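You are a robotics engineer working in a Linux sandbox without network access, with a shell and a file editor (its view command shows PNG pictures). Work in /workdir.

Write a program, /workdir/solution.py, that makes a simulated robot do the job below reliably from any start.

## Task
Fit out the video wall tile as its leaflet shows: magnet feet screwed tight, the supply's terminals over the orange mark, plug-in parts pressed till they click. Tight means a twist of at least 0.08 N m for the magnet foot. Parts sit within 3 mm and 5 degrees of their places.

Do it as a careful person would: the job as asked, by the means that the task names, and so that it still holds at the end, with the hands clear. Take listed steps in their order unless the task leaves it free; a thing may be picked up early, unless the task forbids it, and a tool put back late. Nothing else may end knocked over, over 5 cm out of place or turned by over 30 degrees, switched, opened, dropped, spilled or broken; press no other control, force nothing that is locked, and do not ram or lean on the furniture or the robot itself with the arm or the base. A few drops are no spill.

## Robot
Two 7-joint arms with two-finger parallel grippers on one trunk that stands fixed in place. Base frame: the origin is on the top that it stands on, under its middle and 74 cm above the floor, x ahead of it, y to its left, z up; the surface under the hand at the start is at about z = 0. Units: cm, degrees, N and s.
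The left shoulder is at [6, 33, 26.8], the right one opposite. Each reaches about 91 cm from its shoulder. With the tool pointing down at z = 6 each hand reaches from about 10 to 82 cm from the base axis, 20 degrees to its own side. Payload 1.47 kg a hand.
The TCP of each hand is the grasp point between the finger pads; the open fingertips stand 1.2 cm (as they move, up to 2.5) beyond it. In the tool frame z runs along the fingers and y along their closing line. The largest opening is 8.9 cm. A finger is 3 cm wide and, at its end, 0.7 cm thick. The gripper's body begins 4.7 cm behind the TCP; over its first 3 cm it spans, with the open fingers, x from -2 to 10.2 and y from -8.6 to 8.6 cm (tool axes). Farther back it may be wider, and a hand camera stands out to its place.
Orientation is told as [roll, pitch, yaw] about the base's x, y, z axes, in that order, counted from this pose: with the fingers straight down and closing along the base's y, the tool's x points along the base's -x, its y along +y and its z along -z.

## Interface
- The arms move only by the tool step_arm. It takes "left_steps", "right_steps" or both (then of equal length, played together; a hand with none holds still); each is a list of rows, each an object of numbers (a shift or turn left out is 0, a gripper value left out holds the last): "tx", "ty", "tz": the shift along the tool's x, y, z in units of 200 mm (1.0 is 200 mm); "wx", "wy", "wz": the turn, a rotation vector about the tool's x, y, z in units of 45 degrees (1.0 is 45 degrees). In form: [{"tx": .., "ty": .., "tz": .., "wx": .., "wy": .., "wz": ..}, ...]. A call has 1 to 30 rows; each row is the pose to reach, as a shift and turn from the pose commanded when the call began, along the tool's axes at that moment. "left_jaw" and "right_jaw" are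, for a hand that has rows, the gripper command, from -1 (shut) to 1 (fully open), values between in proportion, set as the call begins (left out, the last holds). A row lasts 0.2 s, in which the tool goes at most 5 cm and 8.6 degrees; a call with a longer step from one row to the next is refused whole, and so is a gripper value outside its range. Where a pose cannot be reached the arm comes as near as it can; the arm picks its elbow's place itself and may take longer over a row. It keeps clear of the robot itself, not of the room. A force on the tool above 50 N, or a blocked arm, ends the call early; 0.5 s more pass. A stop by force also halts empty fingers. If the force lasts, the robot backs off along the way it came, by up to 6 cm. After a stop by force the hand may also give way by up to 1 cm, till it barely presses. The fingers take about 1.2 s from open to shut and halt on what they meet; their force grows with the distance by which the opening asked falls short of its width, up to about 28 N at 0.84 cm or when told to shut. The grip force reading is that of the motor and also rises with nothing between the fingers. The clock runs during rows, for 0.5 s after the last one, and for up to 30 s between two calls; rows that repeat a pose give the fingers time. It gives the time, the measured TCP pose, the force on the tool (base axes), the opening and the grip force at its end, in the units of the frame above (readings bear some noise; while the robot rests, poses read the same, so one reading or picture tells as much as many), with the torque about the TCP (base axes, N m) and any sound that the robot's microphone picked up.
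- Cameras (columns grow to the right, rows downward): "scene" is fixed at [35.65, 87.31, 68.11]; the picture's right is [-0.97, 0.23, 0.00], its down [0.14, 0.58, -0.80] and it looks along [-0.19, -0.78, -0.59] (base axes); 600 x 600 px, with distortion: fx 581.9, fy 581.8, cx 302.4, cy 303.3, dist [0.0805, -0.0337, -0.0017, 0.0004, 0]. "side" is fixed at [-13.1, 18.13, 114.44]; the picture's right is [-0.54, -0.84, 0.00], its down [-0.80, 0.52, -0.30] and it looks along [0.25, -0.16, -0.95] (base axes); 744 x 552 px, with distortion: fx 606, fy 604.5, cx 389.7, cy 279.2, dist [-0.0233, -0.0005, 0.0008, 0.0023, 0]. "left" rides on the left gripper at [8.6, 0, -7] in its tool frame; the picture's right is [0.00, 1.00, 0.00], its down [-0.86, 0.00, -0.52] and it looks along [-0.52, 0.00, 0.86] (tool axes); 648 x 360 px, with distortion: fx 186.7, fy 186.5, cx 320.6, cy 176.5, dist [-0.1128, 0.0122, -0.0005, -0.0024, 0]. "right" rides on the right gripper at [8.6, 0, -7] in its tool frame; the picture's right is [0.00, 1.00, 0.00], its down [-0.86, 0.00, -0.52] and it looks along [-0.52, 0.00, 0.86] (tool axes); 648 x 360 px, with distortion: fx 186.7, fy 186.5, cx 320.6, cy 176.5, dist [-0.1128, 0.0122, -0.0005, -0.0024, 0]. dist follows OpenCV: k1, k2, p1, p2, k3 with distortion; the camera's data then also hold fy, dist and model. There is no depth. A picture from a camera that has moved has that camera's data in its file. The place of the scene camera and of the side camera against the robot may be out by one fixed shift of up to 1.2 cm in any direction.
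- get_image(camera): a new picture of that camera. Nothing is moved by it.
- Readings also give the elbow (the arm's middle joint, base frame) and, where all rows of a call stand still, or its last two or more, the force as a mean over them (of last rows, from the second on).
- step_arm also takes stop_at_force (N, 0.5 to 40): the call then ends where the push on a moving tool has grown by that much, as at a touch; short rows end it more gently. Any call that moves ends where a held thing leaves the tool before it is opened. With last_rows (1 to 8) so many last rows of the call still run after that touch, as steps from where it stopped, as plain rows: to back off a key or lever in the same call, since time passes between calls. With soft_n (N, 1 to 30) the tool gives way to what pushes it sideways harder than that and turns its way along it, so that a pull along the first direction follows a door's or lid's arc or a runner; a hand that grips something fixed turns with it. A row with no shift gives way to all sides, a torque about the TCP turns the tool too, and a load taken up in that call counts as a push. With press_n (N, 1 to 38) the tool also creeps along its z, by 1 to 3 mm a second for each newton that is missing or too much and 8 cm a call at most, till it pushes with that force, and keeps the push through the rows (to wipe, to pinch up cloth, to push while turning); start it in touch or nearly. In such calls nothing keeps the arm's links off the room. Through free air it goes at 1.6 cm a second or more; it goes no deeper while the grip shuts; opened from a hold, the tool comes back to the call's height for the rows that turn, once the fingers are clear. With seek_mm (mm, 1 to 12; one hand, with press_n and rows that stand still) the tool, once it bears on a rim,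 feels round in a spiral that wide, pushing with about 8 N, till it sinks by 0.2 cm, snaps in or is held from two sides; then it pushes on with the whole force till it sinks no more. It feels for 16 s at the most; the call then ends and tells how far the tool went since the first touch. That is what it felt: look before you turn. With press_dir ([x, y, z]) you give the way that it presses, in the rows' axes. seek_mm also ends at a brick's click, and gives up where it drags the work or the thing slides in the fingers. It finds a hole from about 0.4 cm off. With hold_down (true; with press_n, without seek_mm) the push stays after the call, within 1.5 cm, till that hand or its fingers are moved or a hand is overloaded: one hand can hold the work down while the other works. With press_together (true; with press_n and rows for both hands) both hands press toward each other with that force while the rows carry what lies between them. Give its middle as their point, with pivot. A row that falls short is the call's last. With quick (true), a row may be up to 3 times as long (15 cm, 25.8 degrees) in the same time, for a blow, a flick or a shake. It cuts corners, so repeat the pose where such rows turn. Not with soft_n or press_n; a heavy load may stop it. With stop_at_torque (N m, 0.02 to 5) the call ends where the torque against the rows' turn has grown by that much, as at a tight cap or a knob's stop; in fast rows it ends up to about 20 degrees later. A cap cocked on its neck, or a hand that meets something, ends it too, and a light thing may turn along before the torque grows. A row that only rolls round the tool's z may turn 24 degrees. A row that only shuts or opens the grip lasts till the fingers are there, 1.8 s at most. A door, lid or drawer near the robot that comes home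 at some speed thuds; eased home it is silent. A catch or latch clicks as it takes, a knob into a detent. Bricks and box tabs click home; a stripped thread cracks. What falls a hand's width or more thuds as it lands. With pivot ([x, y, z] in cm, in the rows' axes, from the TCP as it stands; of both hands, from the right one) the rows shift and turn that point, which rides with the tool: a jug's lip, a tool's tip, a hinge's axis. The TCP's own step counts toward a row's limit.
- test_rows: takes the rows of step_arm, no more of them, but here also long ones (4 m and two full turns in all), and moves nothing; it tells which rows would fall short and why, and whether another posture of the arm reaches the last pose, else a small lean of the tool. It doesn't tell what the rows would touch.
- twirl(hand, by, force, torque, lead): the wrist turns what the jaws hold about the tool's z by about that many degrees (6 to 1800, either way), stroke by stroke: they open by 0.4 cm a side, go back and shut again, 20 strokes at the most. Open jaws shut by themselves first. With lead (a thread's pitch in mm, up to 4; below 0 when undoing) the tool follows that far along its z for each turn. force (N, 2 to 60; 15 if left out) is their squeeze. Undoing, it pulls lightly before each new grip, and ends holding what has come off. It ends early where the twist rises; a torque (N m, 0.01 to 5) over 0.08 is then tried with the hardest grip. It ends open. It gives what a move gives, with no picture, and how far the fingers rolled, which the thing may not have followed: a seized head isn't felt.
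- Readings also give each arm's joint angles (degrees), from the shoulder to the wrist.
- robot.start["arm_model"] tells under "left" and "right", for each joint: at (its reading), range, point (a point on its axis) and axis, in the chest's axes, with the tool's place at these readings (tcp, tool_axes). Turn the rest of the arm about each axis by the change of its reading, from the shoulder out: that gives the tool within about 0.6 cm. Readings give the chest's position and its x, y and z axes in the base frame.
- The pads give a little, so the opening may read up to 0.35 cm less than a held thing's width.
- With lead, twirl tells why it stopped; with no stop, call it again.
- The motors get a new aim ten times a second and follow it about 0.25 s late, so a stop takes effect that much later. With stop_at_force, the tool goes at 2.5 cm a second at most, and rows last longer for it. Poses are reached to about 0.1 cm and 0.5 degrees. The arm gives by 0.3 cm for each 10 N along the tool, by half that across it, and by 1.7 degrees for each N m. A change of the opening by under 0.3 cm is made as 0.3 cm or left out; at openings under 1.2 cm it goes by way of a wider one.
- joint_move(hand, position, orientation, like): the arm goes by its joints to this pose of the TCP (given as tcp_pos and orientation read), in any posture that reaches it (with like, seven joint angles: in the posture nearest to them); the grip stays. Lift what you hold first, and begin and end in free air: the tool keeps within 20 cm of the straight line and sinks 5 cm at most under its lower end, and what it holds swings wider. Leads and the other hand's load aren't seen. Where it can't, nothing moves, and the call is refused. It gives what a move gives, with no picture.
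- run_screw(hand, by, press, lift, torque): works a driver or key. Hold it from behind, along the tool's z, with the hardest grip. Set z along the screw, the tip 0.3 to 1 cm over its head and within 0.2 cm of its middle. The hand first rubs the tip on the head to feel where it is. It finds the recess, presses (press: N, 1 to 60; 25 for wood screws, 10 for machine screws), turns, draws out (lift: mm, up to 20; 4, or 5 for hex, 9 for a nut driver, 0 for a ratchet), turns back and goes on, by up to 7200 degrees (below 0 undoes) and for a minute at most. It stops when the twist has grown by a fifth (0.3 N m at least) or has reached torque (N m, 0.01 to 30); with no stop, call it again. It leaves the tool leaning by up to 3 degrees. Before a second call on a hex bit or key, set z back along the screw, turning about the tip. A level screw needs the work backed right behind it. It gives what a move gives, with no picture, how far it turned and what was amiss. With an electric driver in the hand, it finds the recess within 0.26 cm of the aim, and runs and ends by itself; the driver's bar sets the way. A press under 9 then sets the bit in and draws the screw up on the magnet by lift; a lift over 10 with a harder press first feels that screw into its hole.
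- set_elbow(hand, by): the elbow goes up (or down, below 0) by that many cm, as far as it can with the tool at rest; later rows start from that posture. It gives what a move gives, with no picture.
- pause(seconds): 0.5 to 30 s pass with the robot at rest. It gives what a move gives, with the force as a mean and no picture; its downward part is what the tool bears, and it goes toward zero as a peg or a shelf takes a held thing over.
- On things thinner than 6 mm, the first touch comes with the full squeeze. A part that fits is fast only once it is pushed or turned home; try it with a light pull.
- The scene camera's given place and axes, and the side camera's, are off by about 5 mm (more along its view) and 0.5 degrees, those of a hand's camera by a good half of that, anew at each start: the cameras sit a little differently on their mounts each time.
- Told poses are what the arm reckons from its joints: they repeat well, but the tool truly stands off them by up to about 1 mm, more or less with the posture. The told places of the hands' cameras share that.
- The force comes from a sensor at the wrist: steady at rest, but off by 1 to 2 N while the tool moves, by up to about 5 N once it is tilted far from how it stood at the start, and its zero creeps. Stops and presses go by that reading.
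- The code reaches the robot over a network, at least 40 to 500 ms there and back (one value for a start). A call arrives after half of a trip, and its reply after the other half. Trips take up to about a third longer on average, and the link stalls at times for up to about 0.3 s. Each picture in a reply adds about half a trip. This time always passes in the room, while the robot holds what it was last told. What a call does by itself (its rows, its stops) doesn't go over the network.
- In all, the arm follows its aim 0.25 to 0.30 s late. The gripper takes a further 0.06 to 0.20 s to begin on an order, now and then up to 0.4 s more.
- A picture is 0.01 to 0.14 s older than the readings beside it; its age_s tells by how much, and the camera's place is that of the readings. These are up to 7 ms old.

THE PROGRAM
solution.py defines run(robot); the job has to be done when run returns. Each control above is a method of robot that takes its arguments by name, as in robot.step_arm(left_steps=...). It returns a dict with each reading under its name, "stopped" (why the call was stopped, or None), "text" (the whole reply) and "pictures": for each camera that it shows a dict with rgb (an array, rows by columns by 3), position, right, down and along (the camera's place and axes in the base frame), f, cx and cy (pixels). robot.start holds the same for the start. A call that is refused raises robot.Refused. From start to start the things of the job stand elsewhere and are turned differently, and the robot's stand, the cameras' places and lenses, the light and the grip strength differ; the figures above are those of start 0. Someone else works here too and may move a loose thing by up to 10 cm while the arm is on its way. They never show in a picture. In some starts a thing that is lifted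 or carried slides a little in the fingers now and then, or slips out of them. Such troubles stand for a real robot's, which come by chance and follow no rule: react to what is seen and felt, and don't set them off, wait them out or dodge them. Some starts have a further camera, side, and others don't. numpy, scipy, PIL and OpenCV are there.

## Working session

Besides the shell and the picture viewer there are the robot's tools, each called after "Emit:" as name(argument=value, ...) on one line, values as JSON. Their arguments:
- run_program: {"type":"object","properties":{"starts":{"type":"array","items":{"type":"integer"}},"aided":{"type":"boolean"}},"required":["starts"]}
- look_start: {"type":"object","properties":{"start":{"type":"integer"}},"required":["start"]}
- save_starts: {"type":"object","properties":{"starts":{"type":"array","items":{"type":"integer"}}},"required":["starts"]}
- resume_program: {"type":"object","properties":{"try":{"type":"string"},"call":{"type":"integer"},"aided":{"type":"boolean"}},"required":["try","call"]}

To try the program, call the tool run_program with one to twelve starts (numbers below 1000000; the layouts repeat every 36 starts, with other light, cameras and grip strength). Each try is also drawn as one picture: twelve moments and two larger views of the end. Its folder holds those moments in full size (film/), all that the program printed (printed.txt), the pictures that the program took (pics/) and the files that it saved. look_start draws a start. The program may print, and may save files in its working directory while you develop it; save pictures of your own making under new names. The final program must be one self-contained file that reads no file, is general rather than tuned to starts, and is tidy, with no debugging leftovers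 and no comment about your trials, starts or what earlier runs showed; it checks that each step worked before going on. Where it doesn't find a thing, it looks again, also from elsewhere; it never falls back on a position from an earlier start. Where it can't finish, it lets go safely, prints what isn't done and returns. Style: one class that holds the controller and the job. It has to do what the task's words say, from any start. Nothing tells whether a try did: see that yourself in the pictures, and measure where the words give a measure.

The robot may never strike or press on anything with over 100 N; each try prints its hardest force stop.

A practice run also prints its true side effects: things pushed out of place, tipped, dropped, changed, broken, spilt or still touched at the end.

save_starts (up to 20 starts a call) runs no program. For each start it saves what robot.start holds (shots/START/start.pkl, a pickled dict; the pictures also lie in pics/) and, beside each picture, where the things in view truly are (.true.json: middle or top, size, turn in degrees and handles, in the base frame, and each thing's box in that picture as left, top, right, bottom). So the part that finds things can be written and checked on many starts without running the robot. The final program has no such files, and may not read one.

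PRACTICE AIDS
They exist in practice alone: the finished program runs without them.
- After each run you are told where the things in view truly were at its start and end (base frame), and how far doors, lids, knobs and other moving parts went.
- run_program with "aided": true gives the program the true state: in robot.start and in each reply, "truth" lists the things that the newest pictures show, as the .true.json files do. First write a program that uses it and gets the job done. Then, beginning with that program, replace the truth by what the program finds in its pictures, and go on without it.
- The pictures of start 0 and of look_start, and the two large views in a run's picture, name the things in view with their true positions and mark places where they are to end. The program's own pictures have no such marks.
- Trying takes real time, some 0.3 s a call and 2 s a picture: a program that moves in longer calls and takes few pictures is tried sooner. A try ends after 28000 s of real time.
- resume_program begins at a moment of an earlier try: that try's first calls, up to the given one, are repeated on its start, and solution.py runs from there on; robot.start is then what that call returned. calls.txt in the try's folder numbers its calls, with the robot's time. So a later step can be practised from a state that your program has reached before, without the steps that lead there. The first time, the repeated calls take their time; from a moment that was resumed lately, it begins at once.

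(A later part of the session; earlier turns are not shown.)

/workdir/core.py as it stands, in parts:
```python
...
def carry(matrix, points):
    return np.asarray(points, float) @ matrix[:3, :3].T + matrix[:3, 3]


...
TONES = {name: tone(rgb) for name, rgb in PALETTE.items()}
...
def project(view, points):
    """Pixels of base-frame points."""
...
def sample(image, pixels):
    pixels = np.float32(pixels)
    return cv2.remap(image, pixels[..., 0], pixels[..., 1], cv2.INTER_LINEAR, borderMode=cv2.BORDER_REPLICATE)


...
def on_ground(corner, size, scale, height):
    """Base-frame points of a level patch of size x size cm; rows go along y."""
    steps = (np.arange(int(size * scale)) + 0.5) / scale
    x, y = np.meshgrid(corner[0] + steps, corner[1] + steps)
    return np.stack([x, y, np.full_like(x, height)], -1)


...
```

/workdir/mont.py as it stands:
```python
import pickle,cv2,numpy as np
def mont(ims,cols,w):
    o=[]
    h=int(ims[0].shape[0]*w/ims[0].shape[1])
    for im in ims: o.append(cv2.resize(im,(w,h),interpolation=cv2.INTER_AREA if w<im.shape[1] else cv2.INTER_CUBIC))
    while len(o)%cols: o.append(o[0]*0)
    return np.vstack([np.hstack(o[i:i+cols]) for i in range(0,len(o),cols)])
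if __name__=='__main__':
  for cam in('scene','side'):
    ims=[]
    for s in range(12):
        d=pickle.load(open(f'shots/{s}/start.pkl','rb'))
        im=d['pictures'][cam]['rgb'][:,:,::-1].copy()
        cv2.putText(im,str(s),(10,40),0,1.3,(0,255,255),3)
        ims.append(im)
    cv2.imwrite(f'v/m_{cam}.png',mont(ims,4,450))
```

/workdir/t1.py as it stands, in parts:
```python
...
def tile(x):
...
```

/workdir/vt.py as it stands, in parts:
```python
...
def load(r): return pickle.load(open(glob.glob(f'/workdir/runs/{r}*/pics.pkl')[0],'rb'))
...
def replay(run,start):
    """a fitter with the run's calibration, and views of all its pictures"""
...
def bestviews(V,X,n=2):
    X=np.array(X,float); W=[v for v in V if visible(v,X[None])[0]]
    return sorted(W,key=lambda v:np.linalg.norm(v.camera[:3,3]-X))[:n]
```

```bash
cd /workdir && cat src/e_class.py src/f_motion.py src/g_look.py
```

```text
class TileFitter:
    """Finds the tile and its parts with the hand cameras and fits them one after the other."""

    def __init__(self, robot):
        self.robot = robot
        self.state = robot.start
        self.random = np.random.default_rng(0)
        self.arms = {hand: self.read_arm(hand) for hand in HANDS}
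        self.home = {hand: self.home_posture(hand) for hand in HANDS}
        self.cameras = {hand: Record(mount=MOUNT, gain=np.ones(3), frames=[], table=[]) for hand in HANDS}
        self.held = dict.fromkeys(HANDS)
        self.tile = self.leaflet = None

    def log(self, *words):
        print(f"[{self.state['time']:.0f} s]", *words)
    # ------------------------------------------------------------------ kinematics

    def read_arm(self, hand):
        """The arm's joint axes and spheres, turned back to zero joint angles."""
        model = self.state["arm_model"][hand]
        frame = pose(self.state["chest position"], np.array(self.state["chest axes"]).T)
        directions, points = [], []
        for axis, point, angle in zip(model["axis"], model["point"], model["at"]):
            directions.append(frame[:3, :3] @ unit(axis))
            points.append(carry(frame, point))
            frame = frame @ pose(point) @ pose(turn=rot(axis, -angle)) @ pose(-np.array(point))
        tool = frame @ pose(model["tcp"], Rotation.from_matrix(np.array(model["tool_axes"]).T).as_matrix())
        mirror = np.array([1, 1 if hand == "right" else -1, 1])
        balls = np.array([(*(points[0] + centre * mirror), radius, link) for link, first, last, radius in LINKS
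                          for centre in np.linspace(first, last, 2 + (np.linalg.norm(np.subtract(first, last)) > 6))])
        cross = np.array([np.cross(np.eye(3), axis) for axis in directions])
        return Record(axes=np.array(directions), points=np.array(points), tool=tool, cross=cross,
                      limits=np.array(model["range"]), balls=balls[:, :4], links=balls[:, 4].astype(int))

    def link_frames(self, hand, joints):
        arm = self.arms[hand]
        angles = np.radians(np.atleast_2d(joints))[..., None, None]
        steps = np.zeros(angles.shape[:2] + (4, 4))
        steps[..., :3, :3] = np.eye(3) + np.sin(angles) * arm.cross + (1 - np.cos(angles)) * (arm.cross @ arm.cross)
        steps[..., :3, 3] = arm.points - (steps[..., :3, :3] @ arm.points[..., None])[..., 0]
        steps[..., 3, 3] = 1
        frames = np.tile(np.eye(4), (len(steps), 8, 1, 1))
        for joint in range(7):
            frames[:, joint + 1] = frames[:, joint] @ steps[:, joint]
        return frames

    def forward(self, hand, joints):
        return self.link_frames(hand, joints)[:, 7] @ self.arms[hand].tool

    def inverse(self, hand, goals, joints, rounds=30):
        """Joint angles for tool poses, from seeds; also tells which were reached within the joints' ranges."""
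        arm = self.arms[hand]
        goals = np.broadcast_to(goals, (len(joints), 4, 4))
        joints, missed = np.array(joints, float), np.ones(len(joints))
        mobility = np.array([1, 1, 0.12, 1, 1, 1, 1])
        busy = np.arange(len(joints))
        for _ in range(rounds):
            frames = self.link_frames(hand, joints[busy])
            tool = frames[:, 7] @ arm.tool
            turn = goals[busy, :3, :3] @ tool[:, :3, :3].transpose(0, 2, 1)
            error = np.c_[(goals[busy, :3, 3] - tool[:, :3, 3]) / 30, Rotation.from_matrix(turn).as_rotvec()]
            missed[busy] = np.linalg.norm(error, axis=1)
            direction = (frames[:, :7, :3, :3] @ arm.axes[..., None])[..., 0]
            point = (frames[:, :7, :3, :3] @ arm.points[..., None])[..., 0] + frames[:, :7, :3, 3]
            lever = np.cross(direction, tool[:, None, :3, 3] - point) / 30
            jacobian = np.concatenate([lever, direction], 2) * mobility[:, None]
            error *= np.minimum(1, 0.6 / np.maximum(missed[busy], 1e-9))[:, None]
            square = jacobian.transpose(0, 2, 1) @ jacobian + 0.002 * np.eye(6)
            joints[busy] += np.degrees((jacobian @ np.linalg.solve(square, error[..., None]))[..., 0]) * mobility
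            joints[busy, :6] = np.clip(joints[busy, :6], arm.limits[:6, 0] + 4, arm.limits[:6, 1] - 4)
            busy = busy[missed[busy] > 1e-3]
            if not len(busy):
                break
        joints[:, 6] = (joints[:, 6] + 180) % 360 - 180
        return joints, (missed < 3e-3) & (np.abs(joints[:, 6]) < arm.limits[6, 1] - 12)

    def postures(self, hand, goals, swivel=0.0):
        """Elbow-up joint angles for tool poses."""
        arm, goals = self.arms[hand], np.reshape(goals, (-1, 4, 4))
        wrist = goals[:, :3, 3] - 24.7 * goals[:, :3, 2] - arm.points[0]
        sense = np.sign(arm.axes[0, 2])
        reach = np.hypot(wrist[:, 0], wrist[:, 1])
        seeds = np.tile([0, 0, swivel, 0, 0, 65.0, 0], (len(goals), 1))
        seeds[:, 0] = sense * heading(wrist.T)
        seeds[:, 1] = np.interp(reach, (20, 70), (-45, 50))
        seeds[:, 3] = np.interp(reach, (20, 70), (165, 60))
        unrolled = self.forward(hand, seeds)[:, :3, :3].transpose(0, 2, 1) @ goals[:, :3, :3]
        seeds[:, 6] = sense * np.degrees(np.arctan2(unrolled[:, 1, 0] - unrolled[:, 0, 1],
                                                    unrolled[:, 0, 0] + unrolled[:, 1, 1]))
        return self.inverse(hand, goals, seeds)

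    def home_posture(self, hand):
        """Where an arm waits: high and out to its own side."""
        bearing = 60 if hand == "left" else -60
        place = self.arms[hand].points[0] + rot("z", bearing) @ (34, 0, 10)
        return self.postures(hand, pose(place, rot("z", bearing + 180) @ DOWN))[0][0]

    def strain(self, joints):
        """How awkward postures are: near a joint's end, stretched out or with a straight wrist."""
        joints = np.abs(np.atleast_2d(joints))
        return (np.maximum(joints[:, 6] - 125, 0) / 35 + np.maximum(joints[:, 3] - 160, 0) / 15
                + np.maximum(55 - joints[:, 3], 0) / 20 + np.maximum(30 - joints[:, 5], 0) / 15
                + joints[:, 2] / 90 + np.maximum(joints[:, 4] - 100, 0) / 40)

    # ------------------------------------------------------------------ clearance

    def hand_spheres(self, hand, width=None):
        """Spheres in the tool frame of the gripper and of what it holds."""
        balls = [finger_spheres(self.width(hand) if width is None else width), HAND_BODY + (0, 0, 0, 0.4)]
        part = self.held[hand]
        if part is not None:
            own = part.kind.balls
            balls.append(np.c_[carry(part.in_hand, own[:, :3]), own[:, 3]])
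        return np.vstack(balls)

    def arm_spheres(self, hand, joints, width=None):
        """Centres, radii and link numbers of all spheres of an arm; the hand counts as link 7."""
        arm, own = self.arms[hand], self.hand_spheres(hand, width)
        points = np.vstack([arm.balls[:, :3], carry(arm.tool, own[:, :3])])
        links = np.r_[arm.links, [7] * len(own)]
        frames = self.link_frames(hand, joints)[:, links]
        centres = (frames[..., :3, :3] @ points[..., None])[..., 0] + frames[..., :3, 3]
        return centres, np.r_[arm.balls[:, 3], own[:, 3]], links

    def robot_clearance(self, hand, joints, width=None, other=None):
        """Gap between an arm and itself, the trunk and the other arm (at its present or at given joint angles)."""
        centres, radii, links = self.arm_spheres(hand, joints, width)
        far, far_radii, _ = self.arm_spheres(OTHER[hand], self.joints(OTHER[hand]) if other is None else other)
        moving, outer, inner = links >= 2, links >= 5, links <= 2
        return np.minimum.reduce([
            sphere_gaps(centres[:, moving], radii[moving], far, far_radii),
            sphere_gaps(centres[:, moving], radii[moving], TRUNK[:, :3], TRUNK[:, 3]),
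            sphere_gaps(centres[:, outer], radii[outer], centres[:, inner], radii[inner])])

    def room_clearance(self, hand, joints, blocks, width=None):
        centres, radii, links = self.arm_spheres(hand, joints, width)
        moving = links >= 3
        return (box_distances(centres[:, moving], blocks) - (radii + (links < 7))[moving]).min(axis=1)

    def clearance(self, hand, joints, blocks, width=None, other=None):
        return np.minimum(self.room_clearance(hand, joints, blocks, width),
                          self.robot_clearance(hand, joints, width, other))

    def room(self):
        """The table, the wall behind the leaflet, the leaflet and the neighbour's work."""
        blocks = [block(np.eye(4), (-200, -200, -50), (200, 200, 0))]
        if self.tile is None:
            return blocks + [block(np.eye(4), (42, -200, 0), (200, 200, 27)),
                             block(np.eye(4), (62, -200, 0), (200, 200, 200))]
        return blocks + [block(self.tile, (36.3, -200, 0), (200, 200, 200)),
                         block(self.leaflet, (-0.2, -21.3, 0), (1, 21.3, 30.8)),
                         block(self.leaflet @ pose(turn=rot("y", -30)), (10, -21.3, 0), (20, 21.3, 15)),
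                         block(self.tile, (-25, 56, 0), (40, 200, 13)), block(self.tile, (12, 56, 0), (40, 200, 27))]

    def obstacles(self):
        """What a travelling arm keeps away from."""
        blocks = self.room() + [block(np.eye(4), (-200, -200, -50), (200, 200, 3))]
        return blocks + ([] if self.tile is None else [block(self.tile, (-13.5, -13.5, 0), (13.5, 13.5, 5.5))])

    # ------------------------------------------------------------------ moving

    def joints(self, hand):
        return np.array(self.state[hand + "_joint angles"], float)

    def tool(self, hand):
        turn = Rotation.from_euler("xyz", self.state[hand + "_orientation"], degrees=True).as_matrix()
        return pose(self.state[hand + "_tcp_pos"], turn @ DOWN)

    def width(self, hand):
        return float(self.state[hand + "_width"])

    def force(self, hand):
        return np.array(self.state[hand + "_wrist_force"], float)

    def call(self, name, **arguments):
        self.state = getattr(self.robot, name)(**arguments)
        return self.state

    def rows(self, hand, goal, speed, turn_speed=7.5):
        """Rows of a straight move from the measured pose; speeds are per row."""
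        step = inv(self.tool(hand)) @ goal
        shift, turn = step[:3, 3], Rotation.from_matrix(step[:3, :3]).as_rotvec(degrees=True)
        count = int(np.clip(np.ceil(max(np.linalg.norm(shift) / speed, np.linalg.norm(turn) / turn_speed)), 1, 28))
        values = np.r_[shift / 20, turn / 45]
        return [dict(zip(("tx", "ty", "tz", "wx", "wy", "wz"), map(float, values * row / count)))
                for row in range(1, count + 1)]

    def glide(self, hand, goal, speed=3.0, opening=None, **options):
        """A straight move; tells whether the tool arrived."""
        options[hand + "_steps"] = self.rows(hand, goal, speed)
        if opening is not None:
            options[hand + "_jaw"] = float(np.clip(2 * opening / OPEN - 1, -1, 1))
        stopped = self.call("step_arm", **options)["stopped"]
        distance, angle = gap(self.tool(hand), goal)
        return not stopped and distance < 0.3 and angle < 2

    def can_glide(self, hand, *goals):
        steps = [self.rows(hand, goal, np.inf, np.inf)[-1] for goal in goals]
        return "fall short" not in self.robot.test_rows(**{hand + "_steps": steps})["text"]

    def set_jaws(self, hand, opening):
        self.call("step_arm", **{hand + "_steps": [{}], hand + "_jaw": float(np.clip(2 * opening / OPEN - 1, -1, 1))})

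    def route(self, hand, goal, blocks):
        """Postures to pass through on straight lines in joint space, or None."""
        start = self.joints(hand)
        ends = self.clearance(hand, np.array([start, goal]), blocks)

        def clear(first, second):
            line = np.linspace(first, second, 3 + int(np.abs((second - first) * (1, 1, .5, .7, .4, .4, .2)).max() / 2.5))
            line = line[1:-1]
            tools = self.forward(hand, np.vstack([line, start, goal]))
            away = [np.linalg.norm(tools[:-2, :3, 3] - end[:3, 3], axis=1) for end in tools[-2:]]
            need = np.minimum.reduce([np.full(len(line), 2.2), ends[0] - 0.5 + 0.15 * away[0],
                                      ends[1] - 0.5 + 0.15 * away[1]])
            return (all((self.clearance(hand, line[first_row::4], blocks) >= need[first_row::4]).all()
                        for first_row in range(min(4, len(line)))) and (tools[:-2, 2, 2] < 0.3).all())

        if clear(start, goal):
            return [goal]
        raised = [pose((0, 0, up)) @ tool for tool in self.forward(hand, np.array([start, goal])) for up in (6, 14)]
        lifted, reached = self.inverse(hand, np.array(raised), np.repeat([start, goal], 2, axis=0))
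        share = self.random.uniform(-0.15, 1.15, (260, 1))
        extra = start + share * (goal - start) + self.random.normal(size=(260, 7)) * (22, 18, 6, 18, 12, 16, 50)
        limits = self.arms[hand].limits
        nodes = np.vstack([lifted[reached], np.clip(extra, limits[:, 0] + 12, limits[:, 1] - 8)])
        nodes = nodes[self.clearance(hand, nodes, blocks) > 2.2][:70]
        nodes = np.vstack([start, goal, nodes])
        length = np.linalg.norm((nodes[:, None] - nodes) * (1, 1, 1, 1, .6, .6, .3), axis=2) + 25
        checked = set()
        for _ in range(400):
            cost, before = csgraph.dijkstra(length, indices=0, return_predecessors=True)
            if cost[1] > 1e4:
                break
            path = [1]
            while path[-1]:
                path.append(before[path[-1]])
            for leg in zip(path[1:], path):
                if leg not in checked and not clear(*nodes[list(leg)]):
                    length[leg] = length[leg[::-1]] = 1e5
                    break
                checked.add(leg)
            else:
                return list(nodes[path[-2::-1]])
        return None

    def hop(self, hand, first, second, goal=None):
        """Goes by the joints, in halves where the tool would swing far off the straight line."""
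        line = self.forward(hand, np.linspace(first, second, 9))
        places = line[:, :3, 3]
        swing = np.linalg.norm(places - np.linspace(places[0], places[-1], 9), axis=1).max()
        if swing > 12 or places[:, 2].min() < min(places[0, 2], places[-1, 2]) - 3:
            middle = (first + second) / 2
            return self.hop(hand, first, middle) and self.hop(hand, middle, second, goal)
        goal = line[-1] if goal is None else goal
        angles = Rotation.from_matrix(goal[:3, :3] @ DOWN).as_euler("xyz", degrees=True)
        try:
            reply = self.call("joint_move", hand=hand, position=goal[:3, 3].tolist(), orientation=angles.tolist(),
                              like=second.tolist())
        except self.robot.Refused as refusal:
            self.log("refused", hand, goal[:3, 3], second, refusal)
            return False
        if reply["stopped"] or np.abs(self.joints(hand) - second).max() > 12:
            self.log("hop off", hand, reply["stopped"], self.joints(hand), second)
        return not reply["stopped"] and gap(self.tool(hand), goal)[0] < 1

    def travel(self, hand, joints, goal=None):
        """Takes an arm to a posture through free air."""
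        for _ in range(3):
            path = self.route(hand, joints, self.obstacles())
            if path and all(self.hop(hand, self.joints(hand), node, goal if node is path[-1] else None)
                            for node in path):
                return True
        return False

    def park(self, hand):
        return np.abs(self.joints(hand) - self.home[hand]).max() < 10 or self.travel(hand, self.home[hand])

    def go(self, hand, joints, goal=None):
        """Travels once the other arm has made way."""
        self.park(OTHER[hand])
        return self.travel(hand, joints, goal)

    # ------------------------------------------------------------------ looking

    def viewpoint(self, hand, joints, other, tool=None):
        """A hand camera's place and what hides things from it, with the arms in the given postures."""
        tool = self.forward(hand, joints)[0] if tool is None else tool
        picture = self.robot.start["pictures"][hand]
        own, own_radii, links = self.arm_spheres(hand, joints)
        far, far_radii, _ = self.arm_spheres(OTHER[hand], other)
        balls = np.vstack([np.c_[own[0], own_radii][links < 6], np.c_[far[0], far_radii], TRUNK])
        screens = [(gripper_shape(self.width(hand)), tool)] + ([] if self.leaflet is None else [(LEAFLET, self.leaflet)])
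        return Record(hand=hand, tool=tool, camera=tool @ self.cameras[hand].mount, screens=screens, balls=balls,
                      focal=np.array([picture["f"], picture["fy"]]), centre=np.array([picture["cx"], picture["cy"]]),
                      lens=picture["dist"], size=np.array(picture["rgb"].shape[1::-1]))

    def take_picture(self, hand):
        self.call("pause", seconds=0.5)
        return self.robot.get_image(camera=hand)["pictures"][hand]["rgb"]

    def see(self, hand):
        rgb = cv2.GaussianBlur(np.float32(self.take_picture(hand)), (0, 0), 0.5)
        if self.width(hand) > OPEN - 0.05 and len(self.cameras[hand].frames) < 8:
            self.calibrate(hand, rgb)
        view = self.viewpoint(hand, self.joints(hand), self.joints(OTHER[hand]), self.tool(hand))
        view.tones = self.develop(hand, rgb)
        return view

    def develop(self, hand, rgb):
        """A picture's tones, exposed so that the table has its usual brightness."""
        rgb = rgb * np.float32(self.cameras[hand].gain)
        some = rgb[10:290:4, 80:570:4].reshape(-1, 3)
        table = some[is_table(tone(some))]
        return tone(rgb * (sum(PALETTE["table"]) / np.percentile(table.sum(1), 60) if len(table) > 400 else 1))

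    def calibrate(self, hand, rgb):
        """Takes a camera's colour balance from the table and its seat on the hand from the open fingers."""
        camera = self.cameras[hand]
        camera.frames.append(rgb)
        middle = rgb[20:190:3, 150:500:3].reshape(-1, 3)
        camera.table += list(middle[is_table(tone(middle))])
        if len(camera.table) > 200:
            camera.gain = PALETTE["table"] / np.median(camera.table, axis=0)
        view = self.viewpoint(hand, self.joints(hand), self.joints(OTHER[hand]), np.eye(4))
        view.camera, view.screens, view.balls = MOUNT, [], np.zeros((0, 4))
        view.tones = tone(np.mean(camera.frames, axis=0) * camera.gain)
        pads, support = align(OPEN_PADS, np.eye(4), [view], (0.3, 0.3, 0.3, 0.1, 0.1, 0.3),
                              reaches=(12, 8, 5, 3, 2, 1.5))
        if support > 0.7:
            camera.mount = inv(pads) @ MOUNT

    def look_at(self, point, distance, hands=HANDS, unlike=None):
        """A picture of a point from as steeply above as can be; with unlike, from another side than that view."""
        point, options = np.array(point, float), []
        back = pose(-carry(MOUNT, distance * unit((0, -0.36, 1))))
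        tools = np.array([pose(point, rot("z", yaw) @ rot("x", roll) @ rot("y", -lean) @ DOWN) @ back
                          for yaw in range(0, 360, 30)
                          for lean, roll in ((-8, 0), (10, 0), (28, 0), (0, 25), (0, -25))])
        sights = unit((tools @ MOUNT)[:, :3, 3] - point)
        slant = np.degrees(np.arccos(sights[:, 2])) / 15
        if unlike is not None:
            apart = np.degrees(np.arccos(np.clip(sights @ unit(unlike.camera[:3, 3] - point), -1, 1)))
            slant += np.maximum(35 - apart, 0) / 5
        for hand in hands:
            joints, reached = self.postures(hand, tools)
            cost = slant + self.strain(joints) + np.abs(joints - self.joints(hand)).max(1) / 150
            cost += np.abs(self.joints(OTHER[hand]) - self.home[OTHER[hand]]).max() > 10
            reached &= self.clearance(hand, joints, self.obstacles(), other=self.home[OTHER[hand]]) > 1.5
            options += [(cost[index], hand, joints[index]) for index in np.flatnonzero(reached)]
        around = point + [(0, 0, 0), (1.5, 0, 0), (-1.5, 0, 0), (0, 1.5, 0), (0, -1.5, 0)]
        for _, hand, joints in sorted(options, key=lambda option: option[0])[:25]:
            if visible(self.viewpoint(hand, joints, self.home[OTHER[hand]]), around).all() and self.go(hand, joints):
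                return self.see(hand)
        return None

    @staticmethod
    def patch(view, size):
        """The corner of a square patch of table under a view, and how well each square cm of it is seen."""
        eye, ahead = view.camera[:3, 3], view.camera[:3, :3] @ unit((0, -0.3, 1))
        corner = np.round(eye[:2] + ahead[:2] * eye[2] / max(-ahead[2], 0.7) - size / 2)
        points = on_ground(corner, size, 1, 1.0)
        distance = np.linalg.norm(points - eye, axis=2)
        quality = ((eye[2] - 1) / distance) ** 2 * np.minimum(30 / distance, 1.2)
        return corner, quality * visible(view, points.reshape(-1, 3)).reshape(size, size)

    def find_tile(self):
        """Finds the tile from high up, then measures it and the leaflet from near."""
        for spot in ((32, -15), (32, -40), (32, 10), (32, -65), (32, 35), (50, -15), (15, -15)):
            view = self.look_at((*spot, 0), 44)
            if view is None:
                continue
            corner, quality = self.patch(view, 90)
            for score, place in search(view, TILE_REST, corner, quality > 0.15, TABLE, 0.45)[:2]:
                near = self.look_at(carry(place, (-4, 0, 2)), 30)
                place, support = align(TILE, place, [near or view], (1, 1, 0, 0, 0, 6), reaches=(8, 6, 4, 3, 2, 1.5))
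                self.log("tile", place[:3, 3], heading(place[:3, 0]), score, support)
                if support > 0.45:
                    self.tile, self.leaflet = place, place @ LEAFLET_PLACE
                    return True
        return False
```

```bash
cd /workdir && cat vt.py lay.py fake.py job.py show.py
```

```text
"""dev helpers for vision tests"""
import pickle,sys,glob,time,os
os.system('cd /workdir && python3 -c "import glob;open(\'core.py\',\'w\').write(\'\'.join(open(f).read() for f in sorted(glob.glob(\'src/*.py\'))))"')
from core import *
import core
from mont import mont
np.set_printoptions(precision=2,suppress=True,linewidth=170)
NOM=pose((8.65,0,-7.1),axes((0,1,0),(-.5175,0,.8557)))
def toolof(rd,h): return pose(rd[h+'_tcp_pos'],Rotation.from_euler('xyz',rd[h+'_orientation'],degrees=True).as_matrix()@DOWN)
def mkview(p,mount=NOM,gain=1.,rd=None,h=None):
    rd=rd or p['rd']; h=h or p['cam']; T=toolof(rd,h)
    rgb=cv2.GaussianBlur(np.float32(p['rgb']),(0,0),.5)*np.float32(gain)
    return Record(rgb=p['rgb'],tones=tone(rgb),camera=T@mount,tool=T,hand=h,width=rd[h+'_width'],focal=np.array([p['f'],p['fy']]),centre=np.array([p['cx'],p['cy']]),lens=p['dist'],size=np.array([648,360]),screens=[(gripper_shape(rd[h+'_width']),T)],balls=np.zeros((0,4)))
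def overlay(view,body,place,n=400,reach=2,half=None,edges=True,at=None):
    uv=project(view,carry(place,body.corners)); c=(uv.min(0)+uv.max(0))/2 if at is None else np.array(at); half=half or (uv.max(0)-uv.min(0)).max()/2+6
    k=n/(2*half); M=np.array([[-k,0,n/2+k*c[0]],[0,-k,n/2+k*c[1]]])
    im=cv2.warpAffine(view.rgb[:,:,::-1],M,(n,n),flags=cv2.INTER_CUBIC); im=((im/255)**.75*290).clip(0,255).astype(np.uint8)
    e=find_edges(view,body,place,reach) if edges else None
    if e:
        px=project(view,carry(place,e.points)); q=px+e.across*e.offset[:,None]
        for a,b,t in zip(px@M[:,:2].T+M[:,2],q@M[:,:2].T+M[:,2],e.trust):
            cv2.circle(im,tuple(np.int32(a*16)),20,(255,0,255),-1,cv2.LINE_AA,4)
            if t>.3: cv2.line(im,tuple(np.int32(a*16)),tuple(np.int32(b*16)),(0,255,0),1,cv2.LINE_AA,4)
    return im
def load(r): return pickle.load(open(glob.glob(f'/workdir/runs/{r}*/pics.pkl')[0],'rb'))
def label(im,t): cv2.putText(im,str(t),(3,14),0,.45,(0,255,255),1,cv2.LINE_AA); return im
def vec(T): return np.r_[T[:3,3],Rotation.from_matrix(T[:3,:3]).as_rotvec(degrees=True)]
from scipy.optimize import least_squares
from scipy.spatial import cKDTree
def bundle(build,x0,sig,obs,reaches=(3,2,1.5,1.5),names=None):
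    """build(x)->dict of bodies ; obs(x)->list of (bodykey, place, view). Gauss-Newton on x with prior sig"""
    x=np.array(x0,float); sig=np.array(sig,float)
    for reach in reaches:
        B=build(x); O=obs(x); E=[]
        for k,T,v in O:
            e=find_edges(v,B[k],T,reach)
            if e:
                key=np.c_[B[k].points,B[k].owners]; e.idx=cKDTree(key).query(np.c_[e.points,e.owners])[1]
            E.append(e)
        def res(x,B2=None):
            B2=B2 or build(x)
            if any(len(B2[k].points)!=len(B[k].points) for k in B): return None
            return np.concatenate([(project(v,carry(T,B2[k].points[e.idx]))*e.across).sum(1)-e.goal for (k,T,v),e in zip(obs(x),E) if e])
        r=res(x); J=[]
        for i in range(len(x)):
            for h in(1e-3,-1e-3):
                d=np.zeros(len(x));d[i]=h; r2=res(x+d)
                if r2 is not None: J.append((r2-r)/h); break
            else: J.append(0*r)
        J=np.array(J).T; w0=np.concatenate([e.trust*e.length for e in E if e])
        for sp in(.6*reach,.4*reach,.3*reach,.3*reach,.3*reach):
            W=J.T*w0/(1+(r/sp)**2); d=-np.linalg.solve(W@J+np.diag(1/sig**2),W@r+(x-x0)/sig**2); x=x+d; r=r+J@d
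    print('median res',np.median(abs(r[w0>0])).round(3),'support',np.average(abs(r)<1,weights=w0).round(2))
    return x
def revw(v,mount): return Record(**{**vars(v),'camera':v.tool@mount})
def tw(x): return twist(np.r_[x[:3],np.radians(x[3:6])])
def replay(run,start):
    """a fitter with the run's calibration, and views of all its pictures"""
    from fake import Fake
    d=glob.glob(f'/workdir/runs/{run}_start{start}')[0]; P=pickle.load(open(d+'/pics.pkl','rb')); c=pickle.load(open(d+'/cal.pkl','rb'))
    k=TileFitter(Fake(start%36)); k.tile=c[0]; k.leaflet=c[0]@LEAFLET_PLACE
    for h in HANDS: k.cameras[h].mount,k.cameras[h].gain=c[1][h]
    V=[]
    for p in P:
        k.state=p['rd']; h=p['cam']; v=k.viewpoint(h,k.joints(h),k.joints(OTHER[h]),k.tool(h))
        v.rgb=np.clip(p['rgb']*k.cameras[h].gain,0,255).astype(np.uint8); v.tones=k.develop(h,cv2.GaussianBlur(np.float32(p['rgb']),(0,0),.5)); v.tag=p['tag']; v.truth=p['truth']; v.rd=p['rd']; V.append(v)
    return k,V
def zoom(v,X,half,n=300):
    X=np.array(X,float); d=unit(X-v.camera[:3,3]); ex=unit(np.cross(d,(0,1,0.01))*-1); ey=np.cross(d,ex)
    a=(np.arange(n)+.5)/n*2*half-half; A,B=np.meshgrid(a,a)
    uv=np.float32(project(v,X+A[...,None]*ex+B[...,None]*ey))
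    return cv2.remap(v.rgb,uv[...,0],uv[...,1],cv2.INTER_CUBIC)[:,:,::-1].copy()
def bestviews(V,X,n=2):
    X=np.array(X,float); W=[v for v in V if visible(v,X[None])[0]]
    return sorted(W,key=lambda v:np.linalg.norm(v.camera[:3,3]-X))[:n]
import json,glob,pickle,sys,numpy as np,cv2
def layout(s):
    th={}
    for f in glob.glob(f'/workdir/shots/{s}/pics/*.true.json'):
        for t in json.load(open(f))['things']: th[(t['name'],tuple(t['centre']))]=t
    return list(th.values())
if __name__=='__main__':
  from collections import Counter
  C=Counter()
  for s in range(36):
    L=layout(s); parts='power hub magnet_f locating side carrying receiving'
    ex=[(t['name'],t['centre'][:2],t['yaw']) for t in L if t['name'] in('tile leaflet','video wall tile','lock holder','magnet holder') or not any(t['name'].startswith(p.replace('_',' ')) for p in parts.split())]
    odd=[(t['name'],t['tilt'],t['foot_top_z']) for t in L if (t['name'],t['tilt'],t['foot_top_z'][0]) not in [(n,0,0) for n in('power supply','hub cover','magnet foot','power inlet','power outlet','hub board','receiving card','tile leaflet','lock holder','magnet holder')]+[(n,90,0) for n in('locating pin','side lock','carrying handle')] and t['name']!='video wall tile']
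    for t in L: C[(t['name'],tuple(t['size']))]+=1
    print(s,len(L),ex,odd)
  print(C)
def tile_xy(s):
    for t in layout(s):
        c=t['centre']
        if t['name']=='video wall tile': return np.array(c[:2])
        if t['name']=='lock holder': return np.array(c[:2])+[-7,-27]
        if t['name']=='tile leaflet': return np.array([round((c[0]-25.9-31.5)/5)*5+31.5,round((c[1]+4)/5)*5-4])
    return {29:np.array([36.5,-44.]),33:np.array([36.5,1.])}[s]
"""kinematic stand-in for the robot, to test planning offline"""
import pickle,copy,numpy as np
from core import *
class Fake:
    class Refused(Exception): pass
    def __init__(s,n):
        s.start=pickle.load(open(f'/workdir/shots/{n}/start.pkl','rb')); s.st=dict(s.start); s.k=TileFitter(s); s.n=0
    def setq(s,h,q):
        T=s.k.forward(h,q)[0]; s.st=dict(s.st); s.st[h+'_joint angles']=list(q); s.st[h+'_tcp_pos']=list(T[:3,3]); s.st[h+'_orientation']=list(Rotation.from_matrix(T[:3,:3]@DOWN).as_euler('xyz',degrees=True)); s.st['stopped']=None; s.st['time']+=2; return s.st
    def joint_move(s,hand,position,orientation,like): s.n+=1; return s.setq(hand,np.array(like))
    def pause(s,seconds): return s.st
    def get_image(s,camera): return dict(pictures=s.start['pictures'])
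def run(robot):
    s=Dev(robot)
    try:
        s.tag='tile'
        if not s.find_tile(): return
        s.tag='survey'
        for v,us in((-36,(-25,-2,21)),(-12,(-25,)),(12,(-25,)),(36,(-25,-2,21))):
            for u in us:
                if s.look_at(carry(s.tile,(u,v,0)),30) is None: print('none',u,v)
        s.tag='cal'
        for h in('left','right'):
            w=None
            for i in range(2): w=s.look_at(carry(s.tile,(-3,0,3)),17,hands=(h,),unlike=w)
    finally:
        s.dump(); pickle.dump((s.tile,{h:(c.mount,c.gain) for h,c in s.cameras.items()}),open('cal.pkl','wb'))
import pickle,sys,cv2,numpy as np
from mont import mont
P=pickle.load(open(sys.argv[1]+'/pics.pkl','rb'))
idx=eval(sys.argv[2]); cols=int(sys.argv[3]); w=int(sys.argv[4])
ims=[]
for i in idx:
    im=P[i]['rgb'][:,:,::-1]
    if P[i]['cam'] in('left','right'): im=im[::-1,::-1]
    im=im.copy(); cv2.putText(im,f"{i} {P[i]['tag']}",(5,20),0,.6,(0,255,255),1); ims.append(im)
cv2.imwrite('v/a.png',mont(ims,cols,w))
```

View /workdir/start0/pics/000_scene.png

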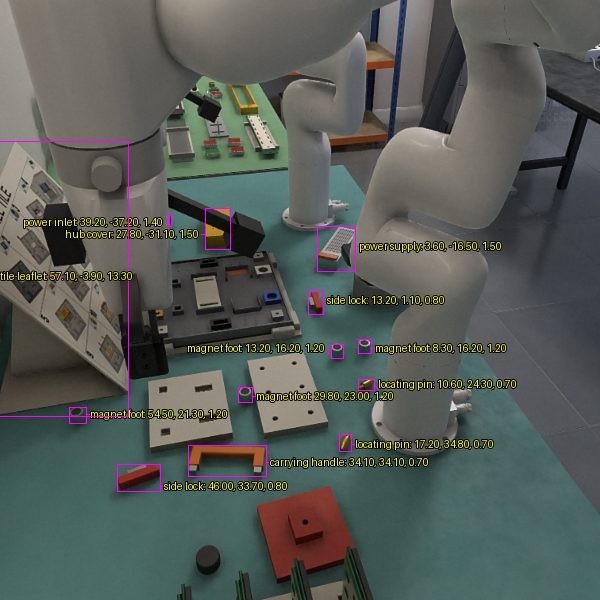

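```bash
cd /workdir && cat t5.py && cat exp_common.py && python3 lay.py | cut -c1-330 | head -40 && ls runs && python3 -c "
import json;d=json.load(open('shots/0/pics/000_scene.true.json'));print(d.keys());print(d['things'][:3])"
```

```text
from vt import *
from lay import layout
from collections import defaultdict
G=defaultdict(list);B=defaultdict(list);COL=defaultdict(list)
for n in (9,24,23,29):
    k,V=replay('013',n); L=layout(n); t0=time.time()
    for v in V:
        if v.tag=='cal' or v.camera[2,3]>40: continue
        c,q=k.patch(v,52); loc=carry(inv(k.tile),on_ground(c,52,1,0))
        valid=(q>.4)&(abs(loc[...,:2]).max(-1)>13.3)&(loc[...,1]<47)
        for K in KINDS:
            for i,r in enumerate(K.rests):
                for sc,T in search(v,r,c,valid,TABLE,.4)[:6]:
                    T,sup=align(r.body,T,[v],(.4,.4,0,0,0,8 if r.period else 0),reaches=(3,2,1.5)); lk=likeness(v,r.body,T)
                    m=carry(T,r.body.middle); tr=[t for t in L if np.linalg.norm(m[:2]-t['centre'][:2])<1.3 and t['name']==K.name and (t['tilt']<45)==r.upright]
                    (G if tr else B)[K.name,i].append((round(lk or 0,2),round(sc,2),round(sup,2),n,*carry(inv(k.tile),m)[:2].round().astype(int).tolist()))
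                    if tr:
                        pts=carry(T,r.body.middle)+np.random.uniform(-1,1,(3000,3))*(r.body.corners.max(0)-r.body.middle).max(); h=cast(r.body,carry(inv(T),v.camera[:3,3]),carry(inv(T),pts))[0]; s=sample(v.tones,project(v,pts)[None])[0]
                        for j in set(h)-{-1}: COL[K.name,i,tuple(r.body.tones[j].round(2))].append(np.median(s[h==j],0))
    print(n,time.time()-t0)
for key in [(K.name,i) for K in KINDS for i in range(len(K.rests))]:
    print(key,len(G[key]),'good',sorted(G[key])[:2],'med',np.median([g[0] for g in G[key]] or [0]),'\n      bad',sorted(B[key])[::-1][:3])
for key,c in COL.items():
    if np.isfinite(key[2][0]): print(key[:2],np.array(key[2]),np.mean(c,0),np.std(c,0))
class J(Dev):
    def obstacles(s):
        T=flat(31.5,-4,0,0)
        return [block(np.eye(4),(-99,-200,-9),(200,200,0)),block(T,(36.5,-200,0),(50,200,200)),block(T,(-14,-14,0),(14,14,5.5)),
                block(T@pose((15.5,0,0),rot('y',30)),(0,-22,0),(12,22,31)),block(T,(-20,58,0),(40,120,26))]
    def park(s,h): pass
    def best(s,h,x,y,z,yaws):
        Ts=np.array([down(x,y,z,a) for a in yaws]); q,ok=s.postures(h,Ts)
        c=s.clearance(h,q,s.obstacles(),4)
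        sc=s.strain(q)+100*~ok+100*(c<0)
        return yaws[int(np.argmin(sc))]
    def pick(s,h,x,y,yaws,w,tip):
        z=tip+tip_depth(w); a=s.best(h,x,y,z+3,yaws)
        s.set_jaws(h,w+1.6)
        s.goto(h,down(x,y,z+8,a)); s.glide(h,down(x,y,z,a),1.5); s.call('pause',seconds=.5); s.snap(h,'pre'); s.set_jaws(h,0)
        s.log('grip',s.width(h),s.state[h+'_gripper_force'],s.force(h),s.tool(h)[:3,3]-(x,y,z))
        s.glide(h,down(x,y,z+9,a),2); s.snap(h,'held')
    def put(s,h,u,v,yaws,w,tip,bottom,n=12):
        x,y=31.5+u,-4+v; z=bottom+tip+tip_depth(w); a=s.best(h,x,y,z+3,yaws)
        s.goto(h,down(x,y,z+7,a)); s.glide(h,down(x,y,z+1.4,a),1.5); s.snap(h,'above')
        s.verbose=True
        s.log('expect z',z)
        s.glide(h,down(x,y,z-.3,a),.15,stop_at_force=3)
        r=s.call('step_arm',**{h+'_steps':[{}]*6},press_n=n,seek_mm=4); print(r['text'][:900])
        s.snap(h,'in'); s.verbose=False
        return x,y,z,a
    def away(s,h,w):
        s.set_jaws(h,w+.8); s.glide(h,pose((0,0,9))@s.tool(h),2); s.snap(h,'after')
0 16 [('tile leaflet', [57.1, -3.9], -90.0)] []
1 16 [('lock holder', [38.5, 3.0], -90.0)] []
2 16 [('video wall tile', [36.5, -9.0], -90.0)] []
3 16 [('tile leaflet', [62.4, -19.0], -90.0)] []
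4 16 [('tile leaflet', [56.7, -10.4], -89.0)] []
5 16 [('lock holder', [43.5, 8.0], -90.0)] []
6 16 [('lock holder', [43.5, -2.0], -90.0)] [('side lock', 0, [0.5, 2.6])]
7 16 [('tile leaflet', [62.4, -9.0], -90.0)] []
8 16 [('video wall tile', [36.5, -14.0], -90.0)] []
9 16 [('lock holder', [38.5, -7.0], -90.0)] [('magnet foot', 90, [-0.2, 2.2]), ('carrying handle', 89, [0.0, 1.8])]
10 16 [('tile leaflet', [62.8, 9.3], -90.0)] []
11 16 [('lock holder', [43.5, 8.0], -90.0)] []
12 16 [('tile leaflet', [62.1, 2.6], -89.0)] [('magnet foot', 90, [-0.4, 2.4]), ('carrying handle', 0, [0.5, 4.7])]
13 16 [('lock holder', [43.5, -2.0], -90.0)] [('locating pin', 90, [-0.1, 1.4])]
14 16 [('tile leaflet', [62.0, -2.8], -92.0)] []
15 16 [('tile leaflet', [57.4, -14.0], -90.0)] [('carrying handle', 0, [0.5, 4.7])]
16 16 [('lock holder', [38.5, 13.0], -90.0)] [('magnet foot', 90, [-0.2, 2.2])]
17 16 [('tile leaflet', [62.4, 1.0], -90.0)] [('magnet foot', 90, [-0.4, 2.4])]
18 16 [('lock holder', [43.5, 28.0], -90.0)] [('locating pin', 90, [-0.2, 1.5])]
19 16 [('tile leaflet', [62.4, 1.0], -90.0)] [('locating pin', 90, [-0.1, 1.4]), ('carrying handle', 0, [0.0, 4.2])]
20 16 [('tile leaflet', [57.2, -4.2], -90.0)] []
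21 16 [('video wall tile', [36.5, 1.0], -90.0)] [('side lock', 0, [0.5, 2.6])]
22 16 [('lock holder', [43.5, -12.0], -90.0)] []
23 16 [('lock holder', [43.5, -2.0], -90.0)] [('magnet foot', 90, [-0.2, 2.2]), ('locating pin', 0, [0.5, 3.4])]
24 16 [('lock holder', [43.5, 28.0], -90.0)] [('locating pin', 105, [-0.2, 1.8])]
25 16 [('tile leaflet', [62.4, -8.8], -91.0)] []
26 16 [('video wall tile', [36.5, -9.0], -90.0)] [('carrying handle', 0, [0.5, 4.7])]
27 16 [('tile leaflet', [62.4, 1.0], -90.0)] [('locating pin', 90, [-0.1, 1.4]), ('carrying handle', 0, [0.0, 4.2])]
28 16 [('tile leaflet', [56.6, -2.8], -90.0)] []
29 16 [('narrow led module', [45.1, 15.0], -90.0)] [('magnet foot', 90, [-0.2, 2.2]), ('side lock', 0, [0.5, 2.6]), ('narrow led module', 0, [0.4, 12.4])]
30 16 [('lock holder', [43.5, -12.0], -90.0)] []
31 16 [('video wall tile', [36.5, -9.0], -90.0)] []
32 16 [('video wall tile', [36.5, -9.0], -90.0)] []
33 16 [('knurled knob', [43.0, 53.0], -90.0)] [('knurled knob', 0, [0.0, 1.7])]
34 16 [('tile leaflet', [62.4, -9.0], -90.0)] []
35 16 [('video wall tile', [36.5, -19.0], -90.0)] [('side lock', 0, [0.5, 2.6])]
Counter({('magnet foot', (2.0, 2.0, 2.3)): 144, ('locating pin', (1.3, 1.3, 2.9)): 72, ('side lock', (1.6, 5.4, 2.1)): 72, ('power supply', (14.0, 4.4, 2.9)): 36, ('hub cover', (12.9, 5.8, 3.0)): 36, ('power inlet', (2.6, 2.6, 2.8)): 36, ('power outlet', (2.6, 2.6, 2.8)): 36, ('carrying handle', (10.4, 1.4, 4.2)): 36, ('hub boar
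002_start1
004_start0
005_start0
006_start0
007_start0
008_start0
009_start0
010_start0
011_start0
012_start0
013_start23
013_start24
013_start29
013_start9
dict_keys(['time_s', 'things'])
[{'name': 'power supply', 'centre': [3.6, -16.5, 1.5], 'size': [14.0, 4.4, 2.9], 'yaw': 55.0, 'tilt': 0, 'foot_top_z': [0.0, 2.9], 'box': [317, 226, 355, 271]}, {'name': 'hub cover', 'centre': [27.8, -31.1, 1.5], 'size': [12.9, 5.8, 3.0], 'yaw': -95.0, 'tilt': 0, 'foot_top_z': [0.0, 3.0], 'box': [205, 208, 230, 249]}, {'name': 'magnet foot', 'centre': [54.5, 21.3, 1.2], 'size': [2.0, 2.0, 2.3], 'yaw': -119.0, 'tilt': 0, 'foot_top_z': [0.0, 2.3], 'box': [69, 407, 86, 423]}]
```

```bash
cd /workdir && cat > t7.py <<'E'
from vt import *
k,V=replay('013',23)
print([(i,v.tag,v.hand) for i,v in enumerate(V)])
def top(v,c,size,h,sc=16):
    P=on_ground(np.array(c)-size/2,size,sc,h); uv=np.float32(project(v,P))
    return cv2.remap(v.rgb,uv[...,0],uv[...,1],cv2.INTER_CUBIC)[::-1,:,::-1].copy()
a=top(V[1],k.tile[:2,3],36,2.4)
v=bestviews(V,carry(k.tile,(0,30,0)))[0]
b=top(v,carry(k.tile,(0,27,0))[:2],36,1.3)
cv2.imwrite('v/a.png',np.hstack([a,b]))
for nm,p in dict(rim=(12.3,2,3),plate=(-13,2,.8),plate2=(2,13,.8),corner=(-13,13,2.8),floor=(-5,0,2.4),floor2=(7,0,2.4),leaf=(17,0,2)).items(): print(nm,sample(V[1].tones,project(V[1],carry(k.tile,np.array([[p]],float))))[0,0])
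print({n:t for n,t in TONES.items()})
E
python3 t7.py
```

```text
[(0, 'tile', 'left'), (1, 'tile', 'left'), (2, 'survey', 'right'), (3, 'survey', 'right'), (4, 'survey', 'right'), (5, 'survey', 'right'), (6, 'survey', 'right'), (7, 'survey', 'right'), (8, 'survey', 'right'), (9, 'survey', 'right'), (10, 'cal', 'left'), (11, 'cal', 'left'), (12, 'cal', 'right'), (13, 'cal', 'right')]
rim [-0.06 -0.05  0.98]
plate [-0.02 -0.01  1.  ]
plate2 [-0.02 -0.    0.78]
corner [-0.3  -0.12  0.92]
floor [-0.04 -0.05  1.03]
floor2 [-0.02 -0.04  1.05]
leaf [0.02 0.06 1.13]
{'table': array([-0.35, -0.16,  1.03], dtype=float32), 'white': array([-0.01,  0.03,  1.22], dtype=float32), 'silver': array([-0.03,  0.02,  1.11], dtype=float32), 'grey': array([ 0.  , -0.03,  0.93], dtype=float32), 'steel': array([-0.23, -0.11,  0.89], dtype=float32), 'dark': array([-0.01, -0.01,  0.77], dtype=float32), 'black': array([-0.02, -0.01,  0.59], dtype=float32), 'red': array([0.99, 0.55, 0.94], dtype=float32), 'orange': array([0.6 , 0.74, 1.03], dtype=float32), 'yellow': array([0.24, 0.84, 1.07], dtype=float32), 'gold': array([0.16, 0.62, 0.96], dtype=float32), 'blue': array([-0.34, -0.72,  0.94], dtype=float32), 'green': array([-0.46,  0.07,  0.72], dtype=float32)}
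```

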